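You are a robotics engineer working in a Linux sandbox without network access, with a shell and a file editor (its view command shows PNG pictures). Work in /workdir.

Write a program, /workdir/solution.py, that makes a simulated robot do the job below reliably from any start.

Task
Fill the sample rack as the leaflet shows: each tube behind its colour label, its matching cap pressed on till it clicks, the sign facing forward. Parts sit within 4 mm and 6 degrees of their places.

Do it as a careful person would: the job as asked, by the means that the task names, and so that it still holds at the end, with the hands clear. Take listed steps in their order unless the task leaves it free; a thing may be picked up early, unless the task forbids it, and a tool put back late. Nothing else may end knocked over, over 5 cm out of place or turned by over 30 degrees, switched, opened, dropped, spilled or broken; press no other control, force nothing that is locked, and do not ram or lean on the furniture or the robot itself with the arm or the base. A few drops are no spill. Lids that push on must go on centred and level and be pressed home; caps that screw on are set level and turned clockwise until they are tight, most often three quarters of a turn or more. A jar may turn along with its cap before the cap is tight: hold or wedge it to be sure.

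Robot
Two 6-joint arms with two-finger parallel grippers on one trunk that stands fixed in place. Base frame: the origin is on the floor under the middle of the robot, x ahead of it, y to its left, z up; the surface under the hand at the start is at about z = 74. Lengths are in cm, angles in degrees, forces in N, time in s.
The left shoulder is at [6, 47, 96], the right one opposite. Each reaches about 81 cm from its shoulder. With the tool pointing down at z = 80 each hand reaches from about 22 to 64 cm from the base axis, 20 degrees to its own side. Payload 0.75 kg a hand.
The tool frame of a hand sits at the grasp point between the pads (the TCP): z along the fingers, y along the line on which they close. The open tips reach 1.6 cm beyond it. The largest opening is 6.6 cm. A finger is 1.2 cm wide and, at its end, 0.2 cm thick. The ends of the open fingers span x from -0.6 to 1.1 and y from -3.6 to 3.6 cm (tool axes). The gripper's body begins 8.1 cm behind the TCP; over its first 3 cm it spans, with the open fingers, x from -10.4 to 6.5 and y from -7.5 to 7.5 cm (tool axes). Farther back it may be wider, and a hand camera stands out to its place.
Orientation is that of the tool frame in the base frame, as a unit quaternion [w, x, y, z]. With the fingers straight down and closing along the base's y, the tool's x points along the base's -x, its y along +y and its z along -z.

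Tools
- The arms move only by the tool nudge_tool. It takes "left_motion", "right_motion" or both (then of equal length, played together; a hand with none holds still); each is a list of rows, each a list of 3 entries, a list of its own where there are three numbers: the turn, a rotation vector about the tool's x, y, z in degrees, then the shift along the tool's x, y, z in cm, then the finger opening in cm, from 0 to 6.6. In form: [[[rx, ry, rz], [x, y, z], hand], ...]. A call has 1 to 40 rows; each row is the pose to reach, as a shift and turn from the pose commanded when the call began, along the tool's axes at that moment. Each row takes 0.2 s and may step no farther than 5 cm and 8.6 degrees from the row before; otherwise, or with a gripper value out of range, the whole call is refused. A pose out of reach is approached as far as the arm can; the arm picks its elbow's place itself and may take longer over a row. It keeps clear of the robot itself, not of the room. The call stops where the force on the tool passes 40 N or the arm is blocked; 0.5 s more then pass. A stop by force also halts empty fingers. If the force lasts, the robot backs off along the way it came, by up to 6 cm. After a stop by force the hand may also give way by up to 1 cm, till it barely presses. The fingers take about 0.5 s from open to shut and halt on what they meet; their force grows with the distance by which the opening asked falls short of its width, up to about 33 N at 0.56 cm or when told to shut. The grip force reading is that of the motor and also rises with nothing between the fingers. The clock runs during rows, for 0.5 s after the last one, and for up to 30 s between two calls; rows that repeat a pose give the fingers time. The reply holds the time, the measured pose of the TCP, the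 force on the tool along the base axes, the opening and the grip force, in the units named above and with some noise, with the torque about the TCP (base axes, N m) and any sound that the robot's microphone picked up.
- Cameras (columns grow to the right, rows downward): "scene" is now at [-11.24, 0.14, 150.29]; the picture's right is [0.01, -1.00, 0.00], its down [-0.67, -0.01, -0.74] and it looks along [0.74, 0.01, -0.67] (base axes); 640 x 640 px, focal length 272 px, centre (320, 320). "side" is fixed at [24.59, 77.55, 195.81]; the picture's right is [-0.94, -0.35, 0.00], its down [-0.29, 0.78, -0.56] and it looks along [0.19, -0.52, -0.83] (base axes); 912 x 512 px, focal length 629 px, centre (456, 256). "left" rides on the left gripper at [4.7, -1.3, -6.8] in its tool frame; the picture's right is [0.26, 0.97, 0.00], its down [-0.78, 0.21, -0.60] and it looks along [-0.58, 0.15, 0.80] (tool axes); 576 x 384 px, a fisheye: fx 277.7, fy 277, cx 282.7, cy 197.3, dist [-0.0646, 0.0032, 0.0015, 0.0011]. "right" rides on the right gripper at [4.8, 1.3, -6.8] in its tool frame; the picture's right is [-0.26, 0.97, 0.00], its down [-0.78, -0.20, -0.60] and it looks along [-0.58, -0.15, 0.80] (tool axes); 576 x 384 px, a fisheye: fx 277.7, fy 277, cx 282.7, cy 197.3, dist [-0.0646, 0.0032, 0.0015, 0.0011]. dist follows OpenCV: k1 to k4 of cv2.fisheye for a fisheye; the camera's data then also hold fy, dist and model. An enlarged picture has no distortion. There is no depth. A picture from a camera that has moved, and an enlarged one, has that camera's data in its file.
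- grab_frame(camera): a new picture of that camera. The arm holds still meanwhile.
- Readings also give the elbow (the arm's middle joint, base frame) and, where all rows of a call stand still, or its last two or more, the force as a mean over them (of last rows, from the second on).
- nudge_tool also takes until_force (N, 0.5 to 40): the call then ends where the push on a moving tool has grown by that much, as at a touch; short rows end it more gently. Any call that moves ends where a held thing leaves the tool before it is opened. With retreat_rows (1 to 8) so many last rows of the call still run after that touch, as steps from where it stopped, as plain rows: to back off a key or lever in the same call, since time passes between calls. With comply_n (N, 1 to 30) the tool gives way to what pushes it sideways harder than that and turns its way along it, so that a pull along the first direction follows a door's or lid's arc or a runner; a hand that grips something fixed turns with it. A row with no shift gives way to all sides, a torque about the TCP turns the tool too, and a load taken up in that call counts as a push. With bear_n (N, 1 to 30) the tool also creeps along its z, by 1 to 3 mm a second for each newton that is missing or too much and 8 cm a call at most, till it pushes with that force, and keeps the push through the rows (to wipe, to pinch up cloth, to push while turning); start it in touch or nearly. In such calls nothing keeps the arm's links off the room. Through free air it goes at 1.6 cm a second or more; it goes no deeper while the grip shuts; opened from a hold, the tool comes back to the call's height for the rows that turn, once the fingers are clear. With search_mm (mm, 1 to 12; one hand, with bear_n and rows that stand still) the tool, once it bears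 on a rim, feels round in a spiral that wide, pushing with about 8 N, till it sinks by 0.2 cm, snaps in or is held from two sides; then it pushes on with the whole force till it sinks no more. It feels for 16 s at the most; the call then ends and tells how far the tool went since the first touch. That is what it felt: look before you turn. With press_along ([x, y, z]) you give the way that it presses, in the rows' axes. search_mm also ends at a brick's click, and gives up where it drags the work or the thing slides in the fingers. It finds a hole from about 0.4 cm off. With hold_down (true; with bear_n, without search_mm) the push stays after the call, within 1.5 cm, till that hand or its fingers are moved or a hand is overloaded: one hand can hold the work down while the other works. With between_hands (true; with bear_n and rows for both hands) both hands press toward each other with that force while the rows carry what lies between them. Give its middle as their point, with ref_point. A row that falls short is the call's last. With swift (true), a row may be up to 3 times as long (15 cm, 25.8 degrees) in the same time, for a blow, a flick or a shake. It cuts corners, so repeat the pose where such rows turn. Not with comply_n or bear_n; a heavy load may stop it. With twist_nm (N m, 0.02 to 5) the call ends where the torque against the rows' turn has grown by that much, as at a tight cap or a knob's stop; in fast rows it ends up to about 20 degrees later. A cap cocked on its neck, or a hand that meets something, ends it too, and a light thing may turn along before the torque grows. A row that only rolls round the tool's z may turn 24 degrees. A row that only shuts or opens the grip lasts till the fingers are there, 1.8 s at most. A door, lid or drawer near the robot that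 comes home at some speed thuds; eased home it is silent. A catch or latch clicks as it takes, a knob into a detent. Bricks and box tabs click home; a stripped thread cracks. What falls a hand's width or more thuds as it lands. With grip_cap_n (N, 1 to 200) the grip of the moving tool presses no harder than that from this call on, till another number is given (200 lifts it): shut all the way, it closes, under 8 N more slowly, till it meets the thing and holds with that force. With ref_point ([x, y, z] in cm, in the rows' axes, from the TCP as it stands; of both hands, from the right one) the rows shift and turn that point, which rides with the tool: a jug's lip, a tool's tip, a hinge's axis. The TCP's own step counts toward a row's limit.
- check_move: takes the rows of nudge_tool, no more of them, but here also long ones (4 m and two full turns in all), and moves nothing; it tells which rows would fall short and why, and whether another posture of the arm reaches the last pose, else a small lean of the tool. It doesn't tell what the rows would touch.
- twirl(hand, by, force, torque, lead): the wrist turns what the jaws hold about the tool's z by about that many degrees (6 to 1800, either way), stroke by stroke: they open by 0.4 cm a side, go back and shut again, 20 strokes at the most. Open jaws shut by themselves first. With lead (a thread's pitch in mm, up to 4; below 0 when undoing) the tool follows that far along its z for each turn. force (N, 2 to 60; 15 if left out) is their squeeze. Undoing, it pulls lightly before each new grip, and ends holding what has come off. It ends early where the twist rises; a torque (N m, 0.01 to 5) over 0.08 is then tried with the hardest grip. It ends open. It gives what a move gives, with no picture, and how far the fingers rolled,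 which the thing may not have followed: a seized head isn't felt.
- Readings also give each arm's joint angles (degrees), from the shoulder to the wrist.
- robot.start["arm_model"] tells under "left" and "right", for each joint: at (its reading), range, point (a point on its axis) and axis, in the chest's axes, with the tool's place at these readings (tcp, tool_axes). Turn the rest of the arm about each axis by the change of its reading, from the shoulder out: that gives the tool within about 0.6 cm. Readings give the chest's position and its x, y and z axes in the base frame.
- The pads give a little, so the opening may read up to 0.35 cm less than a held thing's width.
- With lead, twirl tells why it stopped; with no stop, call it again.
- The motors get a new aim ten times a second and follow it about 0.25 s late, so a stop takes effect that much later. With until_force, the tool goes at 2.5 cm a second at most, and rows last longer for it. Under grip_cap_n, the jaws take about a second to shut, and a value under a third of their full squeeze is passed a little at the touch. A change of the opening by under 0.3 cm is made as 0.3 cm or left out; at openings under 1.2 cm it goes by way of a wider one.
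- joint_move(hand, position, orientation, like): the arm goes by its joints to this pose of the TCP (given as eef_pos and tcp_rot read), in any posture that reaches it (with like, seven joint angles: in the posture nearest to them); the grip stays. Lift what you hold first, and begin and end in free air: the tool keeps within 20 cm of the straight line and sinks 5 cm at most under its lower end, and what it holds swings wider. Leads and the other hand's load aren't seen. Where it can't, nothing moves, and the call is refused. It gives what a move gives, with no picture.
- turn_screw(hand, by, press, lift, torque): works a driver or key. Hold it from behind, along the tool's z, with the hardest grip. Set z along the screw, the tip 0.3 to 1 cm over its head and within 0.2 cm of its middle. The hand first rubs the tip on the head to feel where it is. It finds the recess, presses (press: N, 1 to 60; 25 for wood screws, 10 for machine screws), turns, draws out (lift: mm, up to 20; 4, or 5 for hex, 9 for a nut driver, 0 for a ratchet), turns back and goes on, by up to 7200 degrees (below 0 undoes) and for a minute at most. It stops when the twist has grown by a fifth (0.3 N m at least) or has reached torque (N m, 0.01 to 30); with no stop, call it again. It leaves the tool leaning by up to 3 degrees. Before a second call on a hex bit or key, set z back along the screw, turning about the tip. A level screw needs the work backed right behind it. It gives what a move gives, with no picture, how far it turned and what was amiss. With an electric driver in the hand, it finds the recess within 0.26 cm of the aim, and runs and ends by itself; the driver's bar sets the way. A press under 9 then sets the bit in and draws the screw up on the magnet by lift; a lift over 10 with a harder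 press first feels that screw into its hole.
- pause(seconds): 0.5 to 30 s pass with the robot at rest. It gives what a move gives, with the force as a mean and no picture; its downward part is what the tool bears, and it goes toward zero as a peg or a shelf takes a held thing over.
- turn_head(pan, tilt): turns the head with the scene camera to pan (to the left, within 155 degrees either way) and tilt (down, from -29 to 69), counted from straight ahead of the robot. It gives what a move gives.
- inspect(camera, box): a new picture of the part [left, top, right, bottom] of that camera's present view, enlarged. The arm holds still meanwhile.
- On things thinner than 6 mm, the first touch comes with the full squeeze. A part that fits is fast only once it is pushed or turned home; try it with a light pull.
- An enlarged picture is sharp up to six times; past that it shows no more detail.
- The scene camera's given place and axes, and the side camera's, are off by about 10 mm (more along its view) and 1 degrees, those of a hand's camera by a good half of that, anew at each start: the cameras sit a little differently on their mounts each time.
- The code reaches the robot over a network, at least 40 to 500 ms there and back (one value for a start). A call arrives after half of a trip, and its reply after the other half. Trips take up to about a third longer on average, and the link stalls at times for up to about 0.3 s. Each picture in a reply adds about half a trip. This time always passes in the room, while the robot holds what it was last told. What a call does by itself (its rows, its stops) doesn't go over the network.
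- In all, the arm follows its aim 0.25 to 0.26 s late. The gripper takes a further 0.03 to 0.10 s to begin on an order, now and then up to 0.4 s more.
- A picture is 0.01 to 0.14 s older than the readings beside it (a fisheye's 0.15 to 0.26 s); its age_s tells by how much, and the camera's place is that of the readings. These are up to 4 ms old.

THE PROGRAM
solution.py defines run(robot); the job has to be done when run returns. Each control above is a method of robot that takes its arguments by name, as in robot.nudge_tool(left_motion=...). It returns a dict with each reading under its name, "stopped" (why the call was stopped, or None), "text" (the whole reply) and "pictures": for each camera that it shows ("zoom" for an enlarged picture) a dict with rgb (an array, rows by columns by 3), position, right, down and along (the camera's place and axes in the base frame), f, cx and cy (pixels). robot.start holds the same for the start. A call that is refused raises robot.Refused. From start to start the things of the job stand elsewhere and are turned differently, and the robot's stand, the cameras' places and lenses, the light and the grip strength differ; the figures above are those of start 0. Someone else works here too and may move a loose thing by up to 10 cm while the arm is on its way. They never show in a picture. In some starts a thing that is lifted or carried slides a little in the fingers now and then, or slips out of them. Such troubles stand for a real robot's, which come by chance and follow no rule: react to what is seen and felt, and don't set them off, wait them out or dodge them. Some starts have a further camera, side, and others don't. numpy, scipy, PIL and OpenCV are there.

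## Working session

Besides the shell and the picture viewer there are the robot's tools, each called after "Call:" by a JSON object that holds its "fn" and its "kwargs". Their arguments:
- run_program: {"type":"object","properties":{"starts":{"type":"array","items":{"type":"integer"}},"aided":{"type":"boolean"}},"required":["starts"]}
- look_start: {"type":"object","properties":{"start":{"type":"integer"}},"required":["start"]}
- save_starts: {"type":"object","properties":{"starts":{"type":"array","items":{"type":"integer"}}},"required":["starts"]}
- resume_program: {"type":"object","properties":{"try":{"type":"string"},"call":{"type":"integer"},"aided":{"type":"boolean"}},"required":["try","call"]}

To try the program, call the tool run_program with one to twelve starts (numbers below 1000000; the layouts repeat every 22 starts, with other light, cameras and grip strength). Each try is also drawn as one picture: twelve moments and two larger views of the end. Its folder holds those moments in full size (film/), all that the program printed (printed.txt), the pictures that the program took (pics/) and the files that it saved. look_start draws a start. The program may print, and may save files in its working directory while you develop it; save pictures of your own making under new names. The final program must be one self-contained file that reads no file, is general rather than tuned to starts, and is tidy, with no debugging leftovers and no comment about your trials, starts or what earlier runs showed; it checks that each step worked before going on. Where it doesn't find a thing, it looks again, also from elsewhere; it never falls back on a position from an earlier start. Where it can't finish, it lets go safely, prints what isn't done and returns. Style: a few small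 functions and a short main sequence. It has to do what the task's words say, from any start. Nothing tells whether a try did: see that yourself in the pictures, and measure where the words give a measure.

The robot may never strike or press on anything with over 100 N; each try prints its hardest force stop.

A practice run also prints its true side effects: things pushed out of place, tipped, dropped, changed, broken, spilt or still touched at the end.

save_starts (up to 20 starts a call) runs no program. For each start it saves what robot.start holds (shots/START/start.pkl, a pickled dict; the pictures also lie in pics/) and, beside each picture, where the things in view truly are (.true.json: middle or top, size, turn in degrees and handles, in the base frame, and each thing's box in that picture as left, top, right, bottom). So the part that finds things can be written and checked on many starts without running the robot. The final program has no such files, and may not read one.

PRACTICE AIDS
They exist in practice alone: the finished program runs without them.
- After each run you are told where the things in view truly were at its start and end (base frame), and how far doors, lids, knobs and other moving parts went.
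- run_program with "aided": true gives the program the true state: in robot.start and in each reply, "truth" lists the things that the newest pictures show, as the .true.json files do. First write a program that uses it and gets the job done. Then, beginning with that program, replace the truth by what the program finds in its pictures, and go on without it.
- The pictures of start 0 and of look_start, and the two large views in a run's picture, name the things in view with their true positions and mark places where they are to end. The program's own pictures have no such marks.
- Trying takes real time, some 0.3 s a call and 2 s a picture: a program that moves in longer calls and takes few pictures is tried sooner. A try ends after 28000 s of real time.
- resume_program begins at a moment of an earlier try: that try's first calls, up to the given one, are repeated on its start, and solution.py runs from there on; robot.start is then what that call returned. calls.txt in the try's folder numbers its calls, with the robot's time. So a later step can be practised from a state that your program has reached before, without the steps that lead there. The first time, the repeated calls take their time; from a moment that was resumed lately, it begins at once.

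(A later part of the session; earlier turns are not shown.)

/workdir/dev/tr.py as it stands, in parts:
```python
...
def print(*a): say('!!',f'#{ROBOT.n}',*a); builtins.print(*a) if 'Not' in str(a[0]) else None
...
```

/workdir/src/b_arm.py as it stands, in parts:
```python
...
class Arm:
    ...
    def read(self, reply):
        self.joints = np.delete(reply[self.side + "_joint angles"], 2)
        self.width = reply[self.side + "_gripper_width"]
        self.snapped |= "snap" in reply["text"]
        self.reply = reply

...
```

```bash
cd /workdir && cat src/c_things.py src/g_bench.py src/h_plan.py
```

```text
# ---------------------------------------------------------------- the things and their outlines

TABLE = 74.0
COLOURS = ["green", "pink", "orange", "purple", "black", "red", "blue", "yellow"]
ORANGE, BLACK = COLOURS.index("orange"), COLOURS.index("black")
WOOD, DARK, LIGHT, BARE, VIVID_ORANGE, GREY, DIM, BLUISH = len(COLOURS) + np.arange(8)

# The rack's frame: x to the right, y to the back, z up from the table. Back row first.
RACK_PROFILE = np.array([(0, -7.3, 0), (0, -7.3, 3.6), (0, -1.3, 3.6), (0, -1.3, 6.8),
                         (0, 5.4, 6.8), (0, 5.4, 11.8), (0, 7.3, 11.8), (0, 7.3, 0)])
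RACK_BLOCKS = np.array([[(-15, y, 0), (15, 7.3, z)] for _, y, z in RACK_PROFILE[1:6:2]])
HOLES = np.array([(x + 6.5 * i, y, z) for x, y, z in ((-8.125, 1.9, 6.8), (-11.375, -4.5, 3.6)) for i in range(4)])
LABELS = np.array([(x, -1.3, 5.4) if z > 5 else (x, -7.3, 2.2) for x, _, z in HOLES])
HOLE_RADIUS = 1.39
FINGER_CORNERS = np.array([(-0.08, 0, 1.5), (-1.68, 0.45, -3), (0.89, 0.19, 1.51), (1.52, 1.49, -1.5)])
SHAPES = {"tube": [(0.15, 9.0, 1.15)], "cap": [(0, 1.35, 1.6), (1.35, 1.9, 1.15)]}
SEAT_HEIGHTS, SEAT_DEPTHS = {"tube": -2.6, "cap": 5.8}, {"tube": 2.6, "cap": 1.1}
SLOT, SLOT_HALF, SLOT_DEPTH = np.array([0, 6.35, 11.8]), np.array([10.15, 0.35, 0]), 1.8


def edge(start, end, inward, layer, count=None):
    """Rows of a point, its edge's direction, the way inward, and the picture layer that is high there."""
    start, end = np.array(start, float), np.array(end, float)
    count = count or int(norm(end - start) / 0.6) + 1
    points = start + np.outer((np.arange(count) + 0.5) / count, end - start)
    return np.c_[points, np.tile(np.r_[unit(end - start), unit(np.array(inward)), layer], (count, 1))]


def arc(centre, radius, layer, first=0, last=360, count=28):
    angles = np.radians(first + (np.arange(count) + 0.5) / count * (last - first))
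    outward = np.c_[np.cos(angles), np.sin(angles), 0 * angles]
    return np.c_[centre + radius * outward, np.cross(Z, outward), -outward, np.full(count, layer)]


def rectangle(centre, across, up, layer):
    return np.vstack([edge(centre + a - b, centre + a + b, -a, layer)
                      for a, b in ((across, up), (-across, up), (up, across), (-up, across))])


def crosses(blocks, starts, ends):
    """Which straight lines pass through any of these boxes."""
    limits = (blocks[:, :, None] + [[[0.03]], [[-0.03]]] - starts) / (ends - starts + 1e-9)
    return (limits.min(1).max(2).clip(0) < limits.max(1).min(2).clip(None, 1)).any(0)


def rack_outline(eye):
    faces, rims, marks = [-Y, Z, -Y, Z, -Y, Z, Y], [], []
    for i, (start, end) in enumerate(zip(RACK_PROFILE, RACK_PROFILE[1:])):
        sides = [(start + 15 * side, end + 15 * side, side) for side in (X, -X)]
        for a, b, other in sides + [(end - 15 * X, end + 15 * X, faces[(i + 1) % 7])] * (i in (0, 2, 4, 5)):
            if (eye - a) @ faces[i] * ((eye - a) @ other) < 0:
                rims.append(edge(a, b, -faces[i] - other, WOOD))
    rims = np.vstack(rims)
    outside = rims[:, :3] - 0.15 * rims[:, 6:9]
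    rims = rims[~crosses(RACK_BLOCKS, outside, 2 * outside - eye)]
    for hole, label in zip(HOLES, LABELS):
        marks += [arc(hole, HOLE_RADIUS, DARK)] * int(angle(eye - hole, Z) < 78)
        marks += [rectangle(label, 1.83 * X, 1.2 * Z, LIGHT)] * int(angle(eye - label, -Y) < 78)
    edges = np.vstack([rims, rectangle(SLOT, SLOT_HALF * X, SLOT_HALF * Y, DARK)] + marks)
    return edges[~crosses(RACK_BLOCKS, edges[:, :3], eye)]


def finger_outline(opening):
    low, inner_root, high, outer_root = FINGER_CORNERS + opening / 2 * Y
    edges = np.vstack([edge(low, inner_root, X + Y, DIM, 24), edge(high, outer_root, -X - Y, DIM, 20),
                       edge(low + X, low, Y - Z, DIM, 4)])
    return np.vstack([edges, edges * [1, -1, 1, 1, -1, 1, 1, -1, 1, 1]])


def sign_outline(eye):
    """The blue band along the top of the printed face."""
    return rectangle(np.array([0, -0.25, 7.42]), 10 * X, 2.08 * Z, BLUISH)


def lattice(block, step):
    """Points that fill a box."""
    axes = [np.linspace(low, high, int(np.ceil((high - low) / step)) + 1) for low, high in np.transpose(block)]
    return np.stack(np.meshgrid(*axes), -1).reshape(-1, 3)


class Thing:
    """Boxes in a frame that sits in the middle of the thing's underside, each grown sideways by a radius."""

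    def __init__(self, name, blocks, radius=0.0):
        self.name, self.blocks, self.radius = name, np.array(blocks, float), radius
        self.pose, self.done, self.doubts = None, False, []

    def hull(self, step=99):
        grown = self.blocks + np.outer([-1, 1], X + Y) * self.radius
        return np.vstack([lattice(block, step) for block in grown])

    def distance(self, points):
        local = apply(inverse(self.pose), points)
        outside = np.maximum(self.blocks[:, None, 0] - local, local - self.blocks[:, None, 1])
        return np.maximum(norm(outside[..., :2].clip(0)) - self.radius, outside[..., 2]).min(0)

    def doubt(self, why):
        """Notes that it may not be in its place after all; gives the mishap to raise."""
        self.doubts.append(self.pose)
        return Mishap(f"the {self.name} {why}")


class Part(Thing):
    """A tube or a cap; its seat is where it belongs in the rack's frame."""

    def __init__(self, colour, kind):
        self.layer, self.kind, self.seat = COLOURS.index(colour), kind, None
        radius, self.height = (1.35, 9.5) if kind == "tube" else (1.6, 1.9)
        super().__init__(f"{colour} {kind}", [[(0, 0, 0), (0, 0, self.height)]], radius)

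    def outline(self, eye, instead={}):
        """The silhouette of its coloured cylinders; `instead` names layers that show some colours better."""
        pieces, layer = [], instead.get(self.layer, self.layer)
        for low, high, radius in SHAPES[self.kind]:
            pieces += [arc(z * Z, radius, layer) for z in (low, high)]
            aside = np.degrees(np.arccos(min(radius / (norm(eye[:2]) + 1e-6), 1)))
            for outward in (turn(Z, bearing(eye) + way * aside) @ X for way in (-1, 1)):
                pieces.append(edge(radius * outward + low * Z, radius * outward + high * Z, -outward, layer))
        edges = np.vstack(pieces)
        rays = edges[:, :3] - eye
        nearest, free = -rays[:, :2] @ eye[:2] / (norm(rays[:, :2]) ** 2 + 1e-9), True
        for low, high, radius in SHAPES[self.kind]:
            shares = np.sort((np.array([[low], [high]]) - eye[2]) / (rays[:, 2] + 1e-9), 0)
            free &= norm(eye[:2] + np.clip(nearest, *shares)[:, None] * rays[:, :2]) > radius - 0.005
        return edges[free]


# ---------------------------------------------------------------- the bench

SPOTS = np.array([(x, y, TABLE) for x in np.arange(20, 78, 0.7) for y in np.arange(-62, 62.1, 0.7)])
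LOOKOUTS = [(36, 36), (36, 14), (52, 32), (28, 50), (44, 4)]


def nearness(pose):
    return 0 if pose is None else 0.5 * np.exp(-(norm(SPOTS - pose[:3, 3]) / 2) ** 2)


class Bench:
    """The robot, what it knows of the things on the table, and its ways of looking again."""

    def __init__(self, robot):
        self.robot, self.hands, self.head = robot, [Hand(robot, "left"), Hand(robot, "right")], Head(robot)
        self.rack = Thing("rack", RACK_BLOCKS)
        self.sign = Thing("sign", [[(-10, -0.25, 0), (10, 0.25, 9.5)]])
        self.foot = Thing("sign's foot", [[(-5, -2, -0.5), (5, 2, 1.5)]])
        self.tubes, self.caps = ([Part(colour, kind) for colour in COLOURS] for kind in SHAPES)
        self.stations, self.views, self.keep_free = [], [], np.empty((0, 3))

    def things(self, *without):
        """The things whose place is known and that no hand holds."""
        absent = [*without, *(hand.load for hand in self.hands)]
        return [thing for thing in [self.rack, self.sign, self.foot, *self.tubes, *self.caps]
                if thing.pose is not None and thing not in absent]

    def loose(self, parts):
        return [part for part in parts if not part.done and all(part is not hand.load for hand in self.hands)]

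    def set_rack(self, pose):
        for thing in self.things():
            if thing.done:
                thing.pose = pose @ inverse(self.rack.pose) @ thing.pose
        self.rack.pose = pose

    def rack_edges(self, eye):
        """The rack's outline without what the other things hide of it."""
        edges, local = rack_outline(eye), inverse(self.rack.pose)
        placed = [(thing.pose, thing) for thing in self.things(self.rack)]
        placed += [(hand.pose @ hand.hold, hand.load) for hand in self.hands if hand.load]
        corners = np.reshape([apply(local @ pose, thing.hull()) for pose, thing in placed], (-1, 8, 3))
        return edges[~crosses(np.stack([corners.min(1), corners.max(1)], 1), edges[:, :3], eye)]

    def rack_from(self, view, least=0.4):
        """The rack's pose as a close view shows it, which makes up for the error of that camera's pose."""
        pose, support, _ = fit([view], self.rack_edges, self.rack.pose, [0.5, 0.5, 2, 1, 1, 0.3],
                               reaches=(16, 10, 6, 4, 3, 2))
        trace('rack', pose, support)
        if support < least:
            raise self.rack.doubt("is not where it was")
        return pose

    def raised(self, hand, pose):
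        """A pose lifted till the hand and its load clear everything on the table."""
        points = hand.points(hand.opening)
        if hand.load:
            points = np.vstack([points, apply(hand.hold, hand.load.hull())])
        top = max([TABLE + 12] + [apply(thing.pose, thing.hull())[:, 2].max() for thing in self.things()])
        return hand.drawn_in(shift(max(top + 2.5 - apply(pose, points)[:, 2].min(), 0) * Z) @ pose)

    def rise(self, hand):
        above = self.raised(hand, hand.pose)
        if above[2, 3] > hand.pose[2, 3] + 0.5:
            heights = np.linspace(0, above[2, 3] - hand.pose[2, 3], 7)[1:]
            hand.follow([hand.solve(hand.drawn_in(shift(height * Z) @ hand.pose)) for height in heights])
        if hand.adrift:
            hand.anchor()

    def go_above(self, hand, pose):
        self.rise(hand)
        hand.travel(self.raised(hand, pose))

    def park(self, *hands):
        for hand in hands or self.hands:
            home = frame(leaning(0, 0), [28, 47 * hand.sign, 106])
            if norm(hand.pose[:3, 3] - home[:3, 3]) > 3:
                self.go_above(hand, home)

    def overviews(self):
        """Views of the table from the head, then from more and more places of the hands."""
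        self.park()
        for y in (0, 32, -32):
            yield self.head.look(np.array([47, y, 77]), 34)
        for (x, y), hand in itertools.product(LOOKOUTS, self.hands):
            place = np.array([x, hand.sign * y, 102])
            self.go_above(hand, frame(leaning(bearing(place - hand.shoulder), 20), place))
            view = hand.look(FINGERS)
            self.park()
            yield view

    def find_rack(self, view):
        known = self.rack.pose is not None
        outline = self.rack_edges if known else rack_outline
        pose, support = fit([view], outline, self.rack.pose, ON_TABLE)[:2] if known else (None, 0)
        trace('track', support)
        if support < 0.7:
            found = search_table(view, outline, np.array([48, 0, TABLE]), (22, 24), range(0, 360, 8), 2)
            pose, support = found if found[1] > support + 0.1 else (pose, support)
            trace('search', found[1])
        if support > 0.5 and view.sees(pose[:3, 3]):
            self.set_rack(pose)
            return True
        return False

    def find_sign(self, view):
        pose, support = (None, 0) if self.sign.pose is None else fit([view], sign_outline, self.sign.pose, ON_TABLE)[:2]
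        if support < 0.5:
            centre = np.array([60, 0, TABLE + 0.5])
            pose, support = search_table(view, sign_outline, centre, (24, 58), range(-170, -9, 8))
        if support > 0.5:
            self.sign.pose = self.foot.pose = pose
        return support > 0.5

    def find_parts(self, views):
        """Places every loose part where these views show it; its last place counts for, doubted ones against."""
        for parts in filter(None, (self.loose(self.tubes), self.loose(self.caps))):
            pixels = [probes(view, parts[0], SPOTS + parts[0].height / 2 * Z, Z) for view in views]
            for part in parts:
                others = [self.rack, self.foot] + [self.sign, self.tubes[part.layer]] * (part.kind == "cap")
                alike = [apply(thing.pose, thing.hull()) for thing in self.things() if thing in others]
                score = sum(evidence(view, part, spots, alike) for view, spots in zip(views, pixels))
                score += nearness(part.pose) - sum(map(nearness, part.doubts))
                part.pose = shift(SPOTS[score.argmax()]) if score.max() > 0.4 else None

    def in_place(self, part, view):
        """Whether a view shows a part at its seat in the rack, which then counts as done."""
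        def outline(eye):
            edges = part.outline(eye, {ORANGE: VIVID_ORANGE})
            return edges[~crosses(RACK_BLOCKS - part.seat, edges[:, :3], eye)]

        seat = self.rack.pose @ shift(part.seat)
        pose, support, _ = fit([view], outline, seat, [0, 0, 0, 0.3, 0.3, 0.3], reaches=(5, 3, 2, 2), grain=2)
        trace('seated', part, pose, support, seat)
        part.done = support > 0.55 and norm((pose - seat)[:3, 3]) < 0.7
        part.pose = seat if part.done else None
        return part.done

    def survey(self):
        """Looks till the rack, the sign and all loose parts are found."""
        self.views, rack, sign = [], False, self.sign.done or any(hand.load is self.sign for hand in self.hands)
        for view in self.overviews():
            self.views.append(view)
            rack = rack or self.find_rack(view)
            sign = sign or len(self.views) > 1 and self.find_sign(view)
            for part in self.loose(self.tubes + self.caps):
                if rack and part.pose is None and part.seat is not None:
                    self.in_place(part, view)
            if rack and sign and len(self.views) > 2:
                self.find_parts(self.views[1:])
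                if all(part.pose is not None for part in self.tubes + self.caps):
                    return
        missing = [part.name for part in self.tubes + self.caps if part.pose is None]
        raise Mishap("could not find the " + ("rack" if not rack else "sign" if not sign else ", ".join(missing)))

    def calibrate(self, count):
        """Sets the arms' joint offsets and the head camera's pose from views of the rack where it stands."""
        if not any(self.find_rack(view) for view in self.overviews()):
            raise Mishap("could not find the rack")
        rack, station = self.rack.pose, len(self.stations)
        self.stations.append(rack)
        for hand in self.hands:
            for pose in hand.viewpoints(rack[:3, 3] + 5 * Z, count):
                self.go_above(hand, pose)
                hand.sight(rack, station)
            self.park()
        self.stations = calibrate(self.hands, self.stations)
        self.head.adjust(self.head.look(rack[:3, 3] + 5 * Z, 24), rack, self.stations[-1])
        self.set_rack(self.stations[-1])
        trace('sightings', *[len(hand.sightings) for hand in self.hands])
        if min(len(hand.sightings) for hand in self.hands) < 6:
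            raise Mishap("the hands have seen too little of the rack")

    def read_labels(self):
        """Gives each tube and cap its seat behind the label of its colour."""
        swatches = apply(self.rack.pose, LABELS[:, None] + lattice([(-0.8, 0, 0.3), (0.8, 0, 0.7)], 0.4))
        shares = np.zeros((len(COLOURS), len(HOLES)))
        for view in self.overviews():
            shown = [(sample(layer, view.pixels(swatches)) * view.sees(swatches)).mean(1) for layer in view.layers]
            shares = np.maximum(shares, shown[:len(COLOURS)])
            colours, holes = linear_sum_assignment(-shares)
            if shares[colours, holes].min() > 0.4:
                for part in self.tubes + self.caps:
                    part.seat = HOLES[holes[part.layer]] + SEAT_HEIGHTS[part.kind] * Z
                return
        raise Mishap("could not read the rack's labels")


# ---------------------------------------------------------------- choosing how to take things

GRIPS = {"tube": (7.5, (0.2, 0, 0.3)), "cap": (1.0, (0.3, 0, 1.1))}
OPEN, RELEASE, TIGHT = 5.4, 4.4, 100
TILTS = {22: 0, 30: 0.3, 14: 0.4, 38: 0.8, 46: 1.5, 4: 1.5}


def strain(hand, poses, opening, things):
    """What speaks against working at these poses: joint limits, a twisted wrist, little room; after mishaps, chance."""
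    margin = min(hand.margin(pose) for pose in poses)
    if margin < 1.5:
        return np.inf
    points = np.vstack([apply(pose, hand.points(opening)) for pose in poses])
    room = min([thing.distance(points).min() for thing in things] + [9])
    if room < 0.2 or points[:, 2].min() < TABLE + 0.1:
        return np.inf
    twisted, tight = norm(hand.solve(poses[0])[[3, 5]] / [60, 90]), margin < 4 or room < 0.8
    return twisted ** 2 + (max(28 - margin, 0) / 12) ** 2 + max(2.4 - room, 0) ** 2 + TIGHT * tight + hand.whim()


def best_turn(hand, place, hold, opening, things):
    """The least strain with which a part that is held so can stand at a place, and the tool's pose for it."""
    poses = [place @ frame(turn(Z, spin)) @ inverse(hold) for spin in range(0, 360, 10)]
    strains = [strain(hand, [pose, shift(6 * Z) @ pose], opening, things) for pose in poses]
    return min(strains), poses[np.argmin(strains)]


def hold_for(part, tilt):
    """A part's pose in the tool frame when the fingers take it at this tilt to its axis."""
    height, point = GRIPS[part.kind]
    return shift(point) @ inverse(frame(leaning(0, tilt), height * Z))


def choose_grasp(bench, part, places, things):
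    """The hand, the tool's pose and the hold with which to take a part to that hand's place, or None."""
    best, choice = TIGHT, None
    for (tilt, cost), (hand, place) in itertools.product(TILTS.items(), zip(bench.hands, places)):
        if cost < best:
            hold = hold_for(part, tilt)
            taking, grasp = best_turn(hand, part.pose, hold, OPEN, things)
            if cost + taking < best:
                total = cost + taking + best_turn(hand, place, hold, RELEASE, things)[0]
                if total < best:
                    best, choice = total, (hand, grasp, hold)
    return choice


def free_places(bench, hand, part):
    """Bare places on the hand's side of the table, the farthest from everything else first."""
    spots = SPOTS[(abs(SPOTS[:, 0] - 42) < 13) & (abs(hand.sign * SPOTS[:, 1] - 37) < 15)]
    spots = spots[norm((spots - hand.shoulder)[:, :2]) > 29]
    room = np.min([thing.distance(spots + Z) for thing in bench.things(part)], 0)
    for point in bench.keep_free:
        room = np.minimum(room, norm((spots - point)[:, :2]) - 1)
    bare = np.max([sample(blur(view.layers[BARE], 8), view.pixels(spots)) * view.sees(spots)
                   for view in bench.views], 0)
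    merit = np.minimum(room, 12) + 10 * bare - 0.05 * norm(spots - [38, 30 * hand.sign, TABLE])
    return [shift(spot) for spot in spots[np.argsort(-merit)[:300:25]]]
```

```bash
cd /workdir && cat src/e_cameras.py; cat dev/tr.py; cat final.sh mk.sh rep.sh; cat caps3.py
```

```text
# ---------------------------------------------------------------- cameras and their calibration

WIDE, FINGERS = [90, 0, 490, 240], [90, 40, 490, 380]
HAND_BLOCKS = [[(-10.4, -7.5, -11), (6.5, 7.5, -8.1)], [(-4.5, -4.5, -24), (4.5, 4.5, -13)]]
OFFSET_SPREAD = np.array([1.5, 0.3, 0.3, 3, 2, 2.5])
SIGHTING_NOISE = np.array([0.1, 0.1, 0.1, 0.05, 0.05, 0.05])


def swivel(view, rack, degrees):
    """The rack's pose, turned about the camera by up to some degrees to where the view shows it."""
    turns = span(degrees, degrees / 13)
    return align(view, rack_outline, rack, inverse(rack) @ view.pose, [turns, turns, 2 * turns[9:18], 0, 0, 0], 1.5)[1]


class Hand(Arm):
    """An arm with its camera."""

    def __init__(self, robot, side):
        super().__init__(robot, side)
        self.mount = self.nominal_mount = inverse(self.pose) @ camera_pose(robot.start["pictures"][side])
        self.white, self.sightings, self.mishaps = None, [], 0
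        self.load, self.hold, self.first_hold = None, None, None
        camera = self.mount[:3, 3] + np.outer([-1.7, 1.7], X + Y + Z)
        self.body = np.vstack([lattice(block, 2.2) for block in HAND_BLOCKS + [camera]])

    def points(self, opening):
        """The hand's bulk in the tool frame."""
        depths = np.arange(0, 9.1, 0.75)
        finger = np.array([(x, opening / 2 + y, 1.5 - s) for s in depths for y in (0, 0.2 + 0.44 * s)
                           for x in np.linspace(-0.08 - 0.36 * s, 0.89 + 0.21 * s, 3)])
        return np.vstack([self.body, finger, finger * [1, -1, 1]])

    def whim(self):
        """A chance cost that grows with the mishaps of the present step, so that its poses vary."""
        return self.mishaps ** 2 / 4 * np.random.rand()

    def look(self, box=WIDE):
        picture = self.robot.inspect(camera=self.side, box=box)["pictures"]["zoom"]
        self.joints = self.solve(camera_pose(picture) @ inverse(self.nominal_mount))
        view = View(picture, self.pose @ self.mount, self.white, self.pose, self.width)
        self.white = view.white
        return view

    def find_mount(self):
        """Finds the camera's true place on the hand from the outline of the fingers."""
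        for y, tilt in ((33, -20), (22, -12), (42, -5)):
            self.travel(frame(leaning(0, tilt), [30, self.sign * y, 100]))
            view = self.look(FINGERS)
            view.hand, edges = None, finger_outline(self.width)
            ranges = [0, 0, 0, span(2.1, 0.15), span(2.1, 0.15), span(3.6, 0.2)]
            guess = align(view, lambda eye: edges, self.pose, self.mount, ranges, 3)[1]
            tool, support, _ = fit([view], lambda eye: edges, guess, np.ones(6))
            if support > 0.9:
                self.mount = inverse(tool) @ view.pose
                return
        raise Mishap(f"the {self.side} camera does not show the fingers clearly")

    def viewpoints(self, target, count):
        """Poses above the table that look at a target from postures as unlike as possible."""
        poses = []
        for x, y, z, aside in itertools.product((26, 34, 42, 50), (0, 12, 24, 36), (95, 104), (-25, 0, 25)):
            place = np.array([x, self.sign * y, z])
            sight = target - place
            pose = frame(leaning(bearing(sight), min(angle(sight, -Z) - 12, 42)) @ turn(Z, aside), place)
            if self.margin(pose) > 5 and 20 < norm(sight) < 42 and abs(self.solve(pose)[3:]).max() < 100:
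                poses.append(pose)
        joints, chosen = np.array([self.solve(pose) for pose in poses]), [0]
        while len(chosen) < count:
            chosen.append(norm((joints[:, None] - joints[chosen]) / joints.std(0)).min(1).argmax())
        return [poses[i] for i in sorted(chosen, key=lambda i: joints[i, 0])]

    def sight(self, rack, station):
        """Looks at the rack and notes its pose in the camera beside the joint readings."""
        view = self.look()
        guess = swivel(view, rack, 9)
        pose, support, information = fit([view], rack_outline, guess, [5, 5, 5, 3, 3, 3], reaches=(12, 8, 5, 3, 2, 2))
        if support > 0.7:
            scatter = np.linalg.cholesky(np.linalg.inv(information) + np.diag(SIGHTING_NOISE ** 2))
            self.sightings.append((station, self.joints, inverse(view.pose) @ pose, np.linalg.inv(scatter)))


def calibrate(hands, stations):
    """Sets the joint offsets that make all sightings agree, and gives the rack's pose at each station."""
    def racks(x):
        return [rack @ twist(np.r_[0, 0, change, 0]) for rack, change in zip(stations, x[12:].reshape(-1, 3))]

    def errors(x):
        poses, offsets = racks(x), x[:12].reshape(2, 6)
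        return np.concatenate([(offsets / OFFSET_SPREAD).ravel(), x[12:] / 10] + [
            weight @ untwist(inverse(hand.forward(joints + offset) @ hand.mount @ seen) @ poses[station])
            for hand, offset in zip(hands, offsets) for station, joints, seen, weight in hand.sightings])

    best = least_squares(errors, np.zeros(12 + 3 * len(stations)), loss="soft_l1", ftol=1e-5).x
    hands[0].offset, hands[1].offset = best[:12].reshape(2, 6)
    return racks(best)


class Head:
    """The scene camera."""

    def __init__(self, robot):
        self.robot, self.correction, self.white = robot, np.eye(4), None
        robot.turn_head(pan=0, tilt=48)
        self.whole = robot.grab_frame(camera="scene")["pictures"]["scene"]

    def look(self, target, radius):
        local = apply(inverse(self.correction @ camera_pose(self.whole)), target)
        middle = local[:2] / local[2] * self.whole["f"] + [self.whole["cx"], self.whole["cy"]]
        half = radius / local[2] * self.whole["f"]
        box = np.clip(np.r_[middle - half, middle + half], 0, len(self.whole["rgb"])).astype(int).tolist()
        picture = self.robot.inspect(camera="scene", box=box)["pictures"]["zoom"]
        view = View(picture, self.correction @ camera_pose(picture), self.white)
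        self.white = view.white
        return view

    def adjust(self, view, seen, rack):
        """Corrects the camera's pose from a view that shows the rack near `seen`, while it truly stands at `rack`."""
        seen = swivel(view, seen, 2.6)
        seen = fit([view], rack_outline, seen, [1, 1, 1, 1, 1, 1.5], inverse(seen) @ view.pose)[0]
        self.correction = rack @ inverse(seen) @ self.correction
ROBOT=None
def print(*a): say('!!',f'#{ROBOT.n}',*a); builtins.print(*a) if 'Not' in str(a[0]) else None
def tname(p):
    if p.name=='sign': return 'header sign'
    c,k=p.name.split(); return f'{c} button tube' if k=='tube' else f'{c} tube cap'
def tpose(t): return frame(turn(Z,t['yaw']),[*t['centre'][:2],t['foot_top_z'][0]])
def f2(v): return '['+' '.join(f'{x:.2f}' for x in np.ravel(v))+']'
def true_rel(hand,seat):
    """the held part's true foot relative to the true hole, in the seat's axes"""
    T=ROBOT.truth; t=T.get(tname(hand.load))
    if not t: return ''
    H=apply(tpose(T['sample rack']),hand.load.seat)
    c=np.array(t['centre']); foot=c-(hand.pose@hand.hold)[:3,2]*hand.load.height/2
    return 'true '+f2(seat[:3,:3].T@(foot-H))+f" tilt {t.get('tilt')}"
def trace(tag,*a):
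    R=ROBOT; head=f'#{R.n} {tag}'; T=R.truth
    if tag=='step':
        global BENCH; BENCH=a[0]
        LOG[-1]['state']=dump(a[0]); save()
        say(f'#{R.n} ==',a[1].__name__,*[x.name for x in a[2] if hasattr(x,'name')],'play',*[f2((h.play-JOINT_PLAY)[:,1:3]) for h in a[0].hands])
    elif tag=='track':
        if a[0]<.8: say(head,f2(a[0]))
    elif tag=='shown':
        if a[1]<-.2: say(head,a[0].name,f2(a[1]))
    elif tag=='near':
        if a[0]>20: say(head,a[0],f2(a[1]))
    elif tag=='trouble':
        if not isinstance(a[0],Mishap): say('!! Error',traceback.format_exc())
    elif tag=='seated':
        p,pose,s,seat=a; LOG[-1]['note']=('seated',p.name,pose); t=T.get(tname(p)); say(head,p.name,f2((pose-seat)[:3,3]),f'sup {s:.2f}',t and (t['centre'],t.get('tilt')))
    elif tag=='sign':
        pose,s=a; LOG[-1]['note']=('sign',pose); t=T.get('header sign',{}); say(head,f2(apply(pose,4.75*Z)),f'yaw {bearing(pose[:3,0]):.1f} lean {angle(pose[:3,2],Z):.1f} sup {s:.2f}',t.get('centre'),t.get('yaw'),t.get('tilt'))
    elif tag in('tip','stood','regrip'):
        h,goal=a; t=T.get('header sign',{}); say(head,f2(h.pose[:3,3]-goal[:3,3]) if tag=='tip' else f2((h.pose@h.hold)[:3,3]-goal[:3,3]),h.reply[h.side+'_ft_force'],'w',h.width,t.get('centre'),t.get('yaw'),t.get('tilt'),(h.reply['stopped'] or '')[:70],extra(h.reply)[:60])
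    elif tag=='signhold':
        h=a[0]; G=inverse(h.hold); say(head,f2(G[:3,3]),f'lean {angle(G[:3,2],-Z):.1f}')
    elif tag in('hover','in') and a[0].load.name=='sign':
        h,seat=a; seat=seat@shift([10*h.sign,.25,0]); P=inverse(seat)@h.pose@h.hold; t=T.get('header sign',{}); k=T.get('sample rack',{})
        say(head,f2(untwist(P)),'true',f2(apply(inverse(tpose(k)),t['centre'])-SLOT-2.95*Z) if t and k else '',t.get('tilt'),t.get('yaw'),k.get('centre'),k.get('yaw'),h.reply[h.side+'_ft_force'],(h.reply['stopped'] or '')[:70],extra(h.reply)[:60])
    elif tag=='survey':
        b=a[0]; K=tpose(T['sample rack']) if 'sample rack' in T else b.rack.pose; bad=[]
        for p in b.tubes+b.caps:
            t=T.get(tname(p))
            if t and (norm(p.pose[:2,3]-t['centre'][:2])>2 or (t.get('tilt') or 0)>5): bad.append(f"{p.name} {f2(p.pose[:3,3])} true {t['centre']} tilt {t.get('tilt')}")
        say(head,len(b.views),'rack',f2(b.rack.pose[:2,3]),f'{bearing(b.rack.pose[:3,0]):.1f}','true',f2(K[:2,3]),f'{bearing(K[:3,0]):.0f}',*bad)
    elif tag=='locate':
        p,pose,s=a; t=T.get(tname(p)); LOG[-1]['note']=('locate',p.name,pose)
        say(head,p.name,f2(pose[:2,3]),'moved',f2(pose[:2,3]-p.pose[:2,3]),f'sup {s:.2f}','vs true '+f2(pose[:2,3]-t['centre'][:2]) if t else '')
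    elif tag=='hold':
        h,pose,s=a[:3]; LOG[-1]['note']=('hold',h.load.name,h.hold,pose); t=T.get(tname(h.load)); P=h.pose@h.hold; k=shift(GRIPS[h.load.kind][0]*Z); d=untwist(inverse(h.pose@h.first_hold@k)@pose@k)
        say(head,h.side[0],h.load.name,f'tilt {angle(h.hold[:3,2],-Z):.0f} w {h.width}','fit',f2(d[[1,3,5]]),f'sup {s:.2f} gain {a[3]:.1f}','true-mine '+f2(P[:3,:3].T@(t['centre']-apply(P,h.load.height/2*Z)))+f" tilt {t.get('tilt')} vs {angle(P[:3,2],Z):.0f}" if t else '')
    elif tag=='rack': LOG[-1]['note']=('rack',a[0]); say(head,f2(a[0][:3,3]),f'yaw {bearing(a[0][:3,0]):.1f} lean {angle(a[0][:3,2],Z):.1f} sup {a[1]:.2f}')
    elif tag in('hover','in','press'):
        h,seat=a; seat=frame(seat[:3,:3],[*seat[:2,3],apply(BENCH.rack.pose,h.load.seat)[2]]); P=inverse(seat)@h.pose@h.hold
        say(head,f2(P[:3,3]),f'lean {angle(P[:3,2],Z):.0f}',true_rel(h,seat),h.reply[h.side+'_ft_force'],(h.reply['stopped'] or '')[:70],extra(h.reply)[:60])
    elif tag=='pin':
        h,goal=a; t=T.get('sample rack',{}); say(head,h.side[0],f'tilt {angle(goal[:3,2],-Z):.0f}',f2(h.pose[:3,3]-goal[:3,3]),h.reply[h.side+'_ft_force'],t.get('centre'),t.get('yaw'),t.get('tilt'),(h.reply['stopped'] or '')[:70])
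    else: say(head,*[f2(x) if isinstance(x,np.ndarray) else x for x in a])
def dump(b):
    cp=lambda o,*no:pickle.loads(pickle.dumps({k:v for k,v in vars(o).items() if k not in no}))
    return dict(hands=[{**cp(h,'robot','load','reply','body'),'load':h.load and h.load.name} for h in b.hands],head={**cp(b.head,'robot','whole'),'whole':{**b.head.whole,'rgb':[0]*640}},
        things=[cp(t) for t in [b.rack,b.sign,b.foot,*b.tubes,*b.caps]],rest=cp(b,'hands','head','rack','sign','foot','tubes','caps','views','robot'))
def restore(robot,S):
    b=Bench.__new__(Bench); vars(b).update(S['rest']); b.views=[]; b.robot=robot
    def mk(c,d):
        o=c.__new__(c); vars(o).update(d); return o
    th=[mk(Part if 'kind' in d else Thing,{'doubts':[],**d}) for d in S['things']]; b.rack,b.sign,b.foot=th[:3]; b.tubes,b.caps=th[3:11],th[11:]
    b.head=mk(Head,{**S['head'],'robot':robot}); b.hands=[mk(Hand,{**d,'robot':robot}) for d in S['hands']]
    for h in b.hands:
        h.load=next((t for t in th if t.name==h.load),None); h.body=np.vstack([lattice(k,2.2) for k in HAND_BLOCKS+[h.nominal_mount[:3,3]+np.outer([-1.7,1.7],X+Y+Z)]])
        h.reply={'stopped':None,'text':''}; h.adrift=True; h.mishaps=0; h.first_hold=getattr(h,'first_hold',None)
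    return b
STATE=None
def resumed(robot):
    b=restore(robot,STATE)
    if b.tubes[0].seat is None: insist(b,set_up_rack)
    print('Not done' if not fill_rack(b) else 'The rack is filled.')
_run=run
def run(robot):
    global ROBOT
    ROBOT=Spy(robot)
    try: (resumed if STATE else _run)(ROBOT)
    except Exception: say(traceback.format_exc()); builtins.print('CRASH')
    save()
_run2=run
def run(robot):
    import resource
    _run2(robot); open('mem.txt','w').write(f'{resource.getrusage(0).ru_maxrss/1e3:.0f} MB {time.process_time():.0f} s\n')
#!/bin/sh
cd /workdir; cat src/*.py | grep -v '^\s*trace(' > solution.py; python -m py_compile solution.py; cp solution.py final_last.py
awk 'length>120{c++} END{print NR" lines, "c+0" over 120"}' solution.py
#!/bin/sh
cd /workdir; cat src/*.py dev/dbg.py "$@" > solution.py; python -m py_compile solution.py
#!/bin/sh
# short report of a batch
for d in /workdir/runs/$1_start*; do echo "== $(basename $d) in: $(grep -c ' in ' $d/out.txt) last: $(tail -1 $d/out.txt | cut -c1-60)"; grep '^!!\|Error' $d/out.txt | cut -c1-110 | head -${2:-8}; done
import glob,re,sys,numpy as np,collections
rows=[]
for f in sorted(sum([glob.glob(f'runs/{r}*/out.txt') for r in sys.argv[1:]],[])):
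    cur=None
    for l in open(f):
        m=re.match(r'#\d+ hold (\w) (\w+) (\w+) tilt (\d+)',l)
        if m: last=m.groups()
        if ' hover ' in l and 'lean' in l:
            cur=dict(run=f[5:-8],hand=last[0],col=last[1],kind=last[2],tilt=int(last[3]),n=l.split()[0],press=0,snap=False,hover=l); rows.append(cur)
        elif cur and ' in [' in l and 'lean' in l and 'inp' not in cur:
            cur['inp']=[float(x) for x in re.findall(r'\[([^\]]*)\]',l)[0].split()]; cur['snap']|='snap' in l
        elif cur and ' press ' in l: cur['press']+=1; cur['snap']|='snap' in l
T=collections.defaultdict(list)
for r in rows:
    if 'inp' in r: T[r['kind'],r['col'],r['hand']].append(r)
for k in sorted(T):
    R=T[k]; P=np.array([r['inp'] for r in R]); ent=np.array([r['press']>0 or r['snap'] for r in R])
    print(*k,'n',len(R),'entered',ent.sum(),*(['snapped',sum(r['snap'] for r in R),'presses %.1f'%np.mean([r['press'] for r in R if r['press']] or [0])] if k[0]=='cap' else []),'x %.2f±%.2f'%(P[:,0].mean(),P[:,0].std()),'tilts',dict(collections.Counter(r['tilt']//4*4 for r in R)) if k[0]=='cap' else '')
def tv(l):
    m=re.search(r'true \[([^\]]*)\]',l); return [float(x) for x in m.group(1).split()] if m else None
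for kind in ('cap','tube'):
    R=[r for r in rows if r['kind']==kind and 'inp' in r and tv(r['hover'])]
    for r in R: r['x']=tv(r['hover'])[0]; r['ok']=r['snap'] if kind=='cap' else r['press']>0
    x=np.array([r['x'] for r in R]); ok=np.array([r['ok'] for r in R]); print(kind,'true x at hover %.2f±%.2f'%(x.mean(),x.std()))
    for a,b in zip([-9,-.3,-.2,-.1,0,.1,.2,.3],[-.3,-.2,-.1,0,.1,.2,.3,9]): m=(x>=a)&(x<b); print(f'  [{a},{b}) {ok[m].sum()}/{m.sum()}',end='')
    print(); print('  failed:',[(r['run'][1:3]+r['run'][9:],r['col'][:3],r['x'],r['inp'][0],r['inp'][2]) for r in R if not r['ok']])
z=np.array([r['inp'][2] for r in rows if r['kind']=='cap' and r['snap'] and 'inp' in r]); print('z in, snapped',np.percentile(z,[0,5,50,90,95,99,100]))
```

```bash
cd /workdir && python caps3.py 050 051 052 | cut -c1-1200 | tail -12; python - <<'E'
import glob,re
for f in sorted(glob.glob('runs/04[5-9]*/out.txt')+glob.glob('runs/05[0-2]*/out.txt')):
    L=open(f).read().split('\n'); seq=[]; name=None
    out=[]
    for l in L:
        if '== add_part' in l:
            if name and 'cap' in name and (seq.count('H')>1 or seq.count('p')>7): out.append((name,''.join(seq)))
            name=' '.join(l.split()[3:5]); seq=[]
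        elif ' hover ' in l: seq.append('H')
        elif ' press ' in l: seq.append('S' if 'snap' in l else 'p')
        elif ' in [' in l: seq.append('S' if 'snap' in l else 'i')
        elif l.startswith('!!'): seq.append('!')
    if out: print(f[5:-8],out)
E
```

```text
tube orange r n 2 entered 2 x 0.01±0.01 tilts 
tube pink r n 32 entered 30 x 0.10±0.22 tilts 
tube purple r n 30 entered 30 x 0.10±0.12 tilts 
tube red r n 31 entered 30 x 0.05±0.17 tilts 
tube yellow r n 31 entered 30 x 0.10±0.23 tilts 
cap true x at hover -0.08±0.15
  [-9,-0.3) 9/11  [-0.3,-0.2) 26/27  [-0.2,-0.1) 43/44  [-0.1,0) 53/55  [0,0.1) 31/32  [0.1,0.2) 12/13  [0.2,0.3) 0/0  [0.3,9) 2/5
  failed: [('5082', 'pin', -0.04, 0.39, 1.1), ('5082', 'pin', 0.38, 0.41, 0.84), ('5082', 'pin', -0.33, 0.55, 1.09), ('5082', 'pin', 0.19, 0.61, 0.86), ('5188', 'bla', -0.21, 0.41, 0.8), ('5188', 'bla', 0.35, 0.6, 0.8), ('5188', 'bla', -0.43, 0.65, 1.03), ('52109', 'gre', -0.06, 0.54, 1.25), ('52109', 'gre', 0.45, 0.48, 1.18), ('52109', 'gre', -0.2, 0.33, 1.13), ('52109', 'gre', 0.08, 0.43, 1.24)]
tube true x at hover -0.11±0.18
  [-9,-0.3) 34/35  [-0.3,-0.2) 45/45  [-0.2,-0.1) 49/50  [-0.1,0) 61/62  [0,0.1) 27/29  [0.1,0.2) 16/16  [0.2,0.3) 5/6  [0.3,9) 5/6
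  failed: [('5188', 'ora', -0.37, 0.72, 2.47), ('5192', 'pin', 0.29, 0.82, 2.73), ('5192', 'pin', 0.52, 0.66, 2.62), ('52101', 'ora', -0.19, 0.63, 2.33), ('52105', 'ora', 0.08, 0.87, 2.85), ('52106', 'red', -0.02, 0.74, 2.68), ('52109', 'yel', 0.03, 1.22, 2.81)]
z in, snapped [-0.19   -0.0625  0.1     0.26    0.3125  0.422   0.51  ]
050_start82 [('pink cap', 'HiHiHiHi!')]
051_start88 [('black cap', 'HiHiHiHipppS')]
052_start107 [('orange cap', 'HiHippppppppppHiHippppppppp!')]
052_start109 [('green cap', 'HiHiHiHi!')]
```

```bash
cd /workdir && awk '/== add_part orange cap/{c++} c>=1&&n<75{print substr($0,1,190); n++}' runs/052_start107/out.txt
```

```text
#486 == add_part orange cap play [0.32 0.19 -0.15 0.06] [0.68 0.29 -0.29 0.01]
#489 survey 3 rack [36.92 -1.24] -89.6 true [36.70 -1.80] -90
#491 locate orange cap [37.34 41.76] moved [-0.16 -0.54] sup 1.00 
#493 locate orange cap [37.37 41.60] moved [0.03 -0.16] sup 1.00 
#501 hold l orange cap tilt 22 w 3.02 fit [0.31 0.17 0.11] sup 0.59 gain 1.0 
#505 hold l orange cap tilt 22 w 3.02 fit [0.04 0.11 0.03] sup 0.70 gain 1.2 
#505 rack [36.94 -1.16 73.89] yaw -89.5 lean 0.4 sup 0.89
#507 hold l orange cap tilt 22 w 3.02 fit [-0.05 0.03 0.06] sup 0.57 gain 0.7 
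#507 rack [36.97 -1.16 73.92] yaw -89.5 lean 0.4 sup 0.90
#511 hover [-0.05 -0.62 2.02] lean 20  [-7.8, 17.8, -1.6]  
#512 in [0.63 0.27 0.90] lean 2  [8.9, -11.9, 15.6]  
#516 hold l orange cap tilt 22 w 2.99 fit [0.12 0.04 -0.04] sup 0.55 gain -0.0 
#516 rack [36.93 -1.15 73.92] yaw -89.5 lean 0.4 sup 0.90
#518 hold l orange cap tilt 22 w 2.99 fit [0.19 0.02 -0.02] sup 0.59 gain -0.0 
#518 rack [36.96 -1.14 73.94] yaw -89.5 lean 0.4 sup 0.89
#525 hover [-0.10 -0.64 2.10] lean 20  [-7.8, 17.0, -1.5]  
#526 in [0.37 0.13 0.57] lean 2  [-0.7, 2.1, 13.9]  
#527 press [0.14 0.03 0.45] lean 0  [-5.9, 9.9, 16.0]  
#528 press [0.07 -0.01 0.54] lean 0  [-7.5, 12.0, 21.6]  
#529 press [0.03 -0.09 0.47] lean 0  [-9.2, 14.2, 24.1]  
#530 press [0.15 -0.15 0.37] lean 0  [-3.6, 4.1, 33.6]  
#534 press [-0.10 -0.27 0.27] lean 1  [-3.5, 3.6, 2.4]  
#535 press [0.16 0.06 0.22] lean 0  [-3.1, 4.0, 10.9]  
#536 press [0.18 0.12 0.18] lean 0  [-1.3, 0.8, 15.9]  
#537 press [0.22 0.14 0.19] lean 0  [2.5, -6.0, 24.7]  
#538 press [0.13 0.02 0.06] lean 0  [-9.1, 11.1, 22.0]  
#539 press [0.20 0.06 0.02] lean 0  [3.8, -8.4, 36.6]  
#546 hold l orange cap tilt 22 w 2.99 fit [0.30 0.01 0.18] sup 0.53 gain 1.4 
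#546 rack [36.82 -1.11 73.94] yaw -89.6 lean 0.4 sup 0.88
#548 hold l orange cap tilt 22 w 2.99 fit [0.33 -0.02 0.17] sup 0.50 gain 1.5 
#548 rack [36.98 -1.14 73.95] yaw -89.5 lean 0.4 sup 0.93
#550 hover [0.06 -0.57 2.08] lean 20  [1.8, -2.5, 3.9]  
#551 in [0.62 -0.24 1.10] lean 3  [0.4, -1.1, 15.3]  
#555 hold l orange cap tilt 22 w 2.98 fit [0.20 -0.01 0.17] sup 0.57 gain 1.5 
#555 rack [36.94 -1.15 73.92] yaw -89.5 lean 0.4 sup 0.90
#557 hold l orange cap tilt 22 w 2.98 fit [0.29 -0.02 0.17] sup 0.57 gain 1.0 
#557 rack [36.97 -1.15 73.95] yaw -89.5 lean 0.4 sup 0.88
#560 hover [-0.00 -0.55 2.31] lean 20  [-4.7, 11.5, 0.5]  
#561 in [0.49 -0.10 0.40] lean 2  [0.5, -3.2, 11.8]  
#562 press [0.28 -0.24 0.25] lean 0  [-6.7, 9.5, 13.7]  
#563 press [0.26 -0.21 0.21] lean 0  [-4.4, 2.9, 20.3]  
#564 press [0.22 -0.23 0.20] lean 0  [5.3, -10.6, 31.0]  
#568 press [0.34 -0.24 0.35] lean 0  [-3.7, 3.9, 4.8]  
#569 press [0.22 -0.15 0.27] lean 0  [7.1, -13.5, 14.4]  
#570 press [0.19 -0.12 0.31] lean 0  [-1.1, -2.3, 15.9]  
#571 press [0.09 -0.14 0.27] lean 0  [-4.0, 2.3, 20.2]  
#572 press [0.08 -0.14 0.22] lean 0  [-2.0, -1.2, 27.9]  
#573 press [0.16 -0.05 0.10] lean 0  [-2.8, -1.7, 33.0]  
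!! #576 the orange cap does not go home
#582 hold l orange cap tilt 22 w 2.97 fit [0.31 0.01 0.52] sup 0.61 gain 6.2 
#593 == add_part orange cap play [0.32 0.39 -0.38 0.06] [0.68 0.29 -0.29 0.01]
#597 survey 3 rack [36.92 -1.24] -89.5 true [36.70 -1.80] -90
#599 rack [36.71 -1.20 73.91] yaw -90.0 lean 0.1 sup 0.93
#599 locate orange cap [47.07 26.03] moved [-0.23 -0.17] sup 1.00 
#601 locate orange cap [46.95 26.10] moved [-0.12 0.07] sup 1.00 
#605 hold l orange cap tilt 22 w 3.0 fit [0.13 0.08 -0.24] sup 0.90 gain -0.0 
#610 hold l orange cap tilt 22 w 3.0 fit [0.19 0.05 -0.25] sup 0.83 gain -0.0 
#610 rack [36.94 -1.17 73.91] yaw -89.5 lean 0.4 sup 0.89
#612 hold l orange cap tilt 22 w 3.0 fit [-0.02 0.09 -0.27] sup 0.90 gain -0.0 
#612 rack [36.97 -1.15 73.91] yaw -89.5 lean 0.4 sup 0.89
#618 hover [-0.02 -0.60 2.20] lean 20  [2.7, -5.6, -2.2]  
#619 in [0.26 -0.19 0.18] lean 1  [1.3, -1.6, 9.7]  
#620 press [0.16 -0.19 0.13] lean 0  [-4.3, 6.5, 11.6]  
#621 press [0.05 -0.28 -0.04] lean 0  [3.1, -8.9, 21.7]  heard: snap
#627 seated orange cap [-0.01 -0.01 0.04] sup 1.00 None
#627 == add_part purple cap play [0.54 0.36 -0.38 0.00] [0.68 0.29 -0.29 0.01]
#630 survey 3 rack [36.92 -1.24] -89.5 true [36.70 -1.80] -90
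#632 rack [36.84 -1.23 73.95] yaw -89.4 lean 0.3 sup 0.88
#632 locate purple cap [36.05 -25.52] moved [-0.05 0.08] sup 1.00 
#634 locate purple cap [35.99 -25.52] moved [-0.06 -0.00] sup 1.00 
#638 hold r purple cap tilt 14 w 3.06 fit [0.24 -0.08 0.13] sup 0.90 gain 0.2 
#642 hold r purple cap tilt 14 w 3.06 fit [-0.22 -0.01 0.08] sup 0.86 gain 0.1 
#642 rack [36.80 -1.30 73.93] yaw -89.6 lean 0.1 sup 0.76
#644 hold r purple cap tilt 14 w 3.06 fit [0.10 -0.00 0.09] sup 0.97 gain 0.1 
#644 rack [36.81 -1.30 73.93] yaw -89.6 lean 0.1 sup 0.73
```

```bash
cd /workdir && python - <<'E'
import glob,re
tot=0
for f in sorted(glob.glob('runs/03[3-9]*/out.txt')+glob.glob('runs/04*/out.txt')+glob.glob('runs/05[0-3]*/out.txt')):
    L=open(f).read().split('\n'); seq=[]; name=None; out=[]; last=None
    for l in L+['#0 == add_part x y']:
        if ' == ' in l:
            if name and 'cap' in name:
                tot+=1
                if '|' in seq: out.append((name,''.join(seq)))
            name=' '.join(l.split()[3:5]); seq=[]
        elif ' hover ' in l: seq.append('H'); last=None
        elif ' press ' in l:
            n=int(l.split()[0][1:])
            if last and n-last>1: seq.append('|')
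            last=n; seq.append('S' if 'snap' in l else 'p')
        elif ' in [' in l: seq.append('S' if 'snap' in l else 'i'); last=int(l.split()[0][1:])
        elif l.startswith('!!'): seq.append('!')
    if out: print(f[5:-8],out)
print(tot)
E
```

```text
052_start107 [('orange cap', 'HiHipppp|ppppppHiHippp|pppppp!')]
053_start111 [('pink cap', 'HiHipppp|pppppppp!!!!!!!!')]
053_start114 [('green cap', 'HiHippppp|ppppppp!!!!!!!!')]
053_start118 [('blue cap', 'Hippppppppp|ppppppp!!!!!!!!')]
633
```

```bash
cd /workdir && cat >> caps3.py <<'E'
z=np.array([r['inp'][2] for r in rows if r['kind']=='tube' and r['press'] and 'inp' in r]); print('z in, tubes entered',np.percentile(z,[0,5,50,90,95,99,100]))
E
python caps3.py 04 050 051 052 | tail -2 | cut -c1-300; awk '/== add_part blue cap/{c++} c>=1&&n<42{print substr($0,1,190); n++}' runs/053_start118/out.txt
```

```text
z in, snapped [-0.19   -0.068   0.09    0.256   0.308   0.3828  0.51  ]
z in, tubes entered [0.07   0.5365 1.01   1.29   1.35   1.5307 2.03  ]
#721 == add_part blue cap play [0.21 -0.03 -0.19 0.39] [0.20 0.29 -0.17 0.33]
#724 survey 3 rack [35.45 -1.50] -88.9 true [35.40 -1.60] -89
#726 rack [35.50 -1.28 74.09] yaw -88.8 lean 0.3 sup 0.73
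#726 locate blue cap [32.61 -39.22] moved [0.01 -0.32] sup 1.00 vs true [0.31 -0.02]
#728 rack [35.50 -1.37 74.14] yaw -88.7 lean 0.1 sup 0.96
#728 locate blue cap [32.60 -39.24] moved [-0.01 -0.02] sup 1.00 vs true [0.30 -0.04]
#731 hold r blue cap tilt 14 w 3.08 fit [0.37 0.00 -0.18] sup 0.90 gain -0.0 true-mine [0.04 0.25 0.21] tilt 0 vs 0
#734 hold r blue cap tilt 14 w 3.08 fit [0.18 -0.00 -0.18] sup 0.97 gain -0.0 true-mine [-0.04 0.00 0.07] tilt 1 vs 1
#734 rack [35.32 -1.52 74.09] yaw -88.8 lean 0.1 sup 0.80
#736 hold r blue cap tilt 14 w 3.08 fit [0.22 -0.01 -0.18] sup 0.94 gain -0.0 true-mine [-0.07 -0.04 0.07] tilt 0 vs 1
#736 rack [35.31 -1.56 74.06] yaw -88.8 lean 0.1 sup 0.83
#743 hover [-0.13 -0.32 2.31] lean 20 true [-0.29 -0.31 2.31] tilt 20 [3.1, 5.2, -3.2]  
#744 in [-0.10 0.18 0.62] lean 0 true [-0.28 0.17 0.65] tilt 16 [6.2, 13.8, 5.5]  
#745 press [-0.06 -0.06 0.63] lean 0 true [-0.16 -0.02 0.55] tilt 16 [5.9, 12.3, 8.9]  
#746 press [-0.20 -0.09 0.61] lean 0 true [-0.30 -0.06 0.55] tilt 17 [6.4, 11.9, 14.2]  
#747 press [-0.22 -0.11 0.62] lean 0 true [-0.38 -0.01 0.55] tilt 17 [0.3, -1.5, 17.0]  
#748 press [-0.32 -0.13 0.43] lean 1 true [-0.44 -0.10 0.55] tilt 18 [-4.2, -7.1, 20.0]  
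#749 press [-0.44 -0.05 -0.25] lean 1 true [-0.54 -0.05 0.55] tilt 18 [0.1, -0.3, 23.9]  
#750 press [-0.43 -0.11 -1.55] lean 1 true [-0.46 -0.10 0.55] tilt 18 [-2.2, -2.5, 19.2]  
#751 press [-0.33 -0.06 -2.07] lean 1 true [-0.40 -0.01 0.55] tilt 18 [3.3, 8.1, 22.3]  
#752 press [-0.29 -0.07 -2.25] lean 1 true [-0.39 -0.01 0.55] tilt 18 [-0.9, -0.5, 25.9]  
#753 press [-0.21 -0.04 -2.48] lean 0 true [-0.30 -0.06 0.55] tilt 17 [0.0, -1.8, 27.6]  
#757 press [-0.33 0.09 -2.54] lean 0 true [-0.34 0.08 0.55] tilt 17 [-3.3, -5.0, 2.0]  
#758 press [-0.28 0.09 -2.57] lean 0 true [-0.25 0.03 0.55] tilt 17 [-6.8, -12.3, 8.9]  
#759 press [-0.16 0.04 -2.59] lean 0 true [-0.16 -0.02 0.55] tilt 17 [-4.8, -6.1, 17.4]  
#760 press [-0.06 0.05 -2.57] lean 0 true [-0.16 -0.02 0.55] tilt 16 [-4.5, -3.7, 24.3]  
#761 press [-0.06 0.05 -2.57] lean 0 true [-0.11 0.07 0.55] tilt 16 [-6.7, -9.9, 23.5]  
#762 press [-0.10 0.06 -2.66] lean 0 true [-0.11 0.07 0.55] tilt 16 [-4.9, -7.2, 29.5]  
#763 press [-0.15 0.03 -2.84] lean 0 true [-0.16 -0.02 0.55] tilt 17 [-5.3, -6.8, 33.0]  
!! #769 the blue cap is not in the fingers
!! #775 the blue cap is not in the fingers
!! #779 the blue cap is not in the fingers
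!! #783 the blue cap is not in the fingers
!! #787 the blue cap is not in the fingers
!! #791 the blue cap is not in the fingers
!! #795 the blue cap is not in the fingers
!! #799 the blue cap is not in the fingers
#799 == let_go play [0.21 -0.03 -0.19 0.39] [0.18 -0.09 -0.04 0.07]
!! #803 the blue cap is not in the fingers
!! #808 the blue cap is not in the fingers
!! #812 the blue cap is not in the fingers
!! #816 the blue cap is not in the fingers
```

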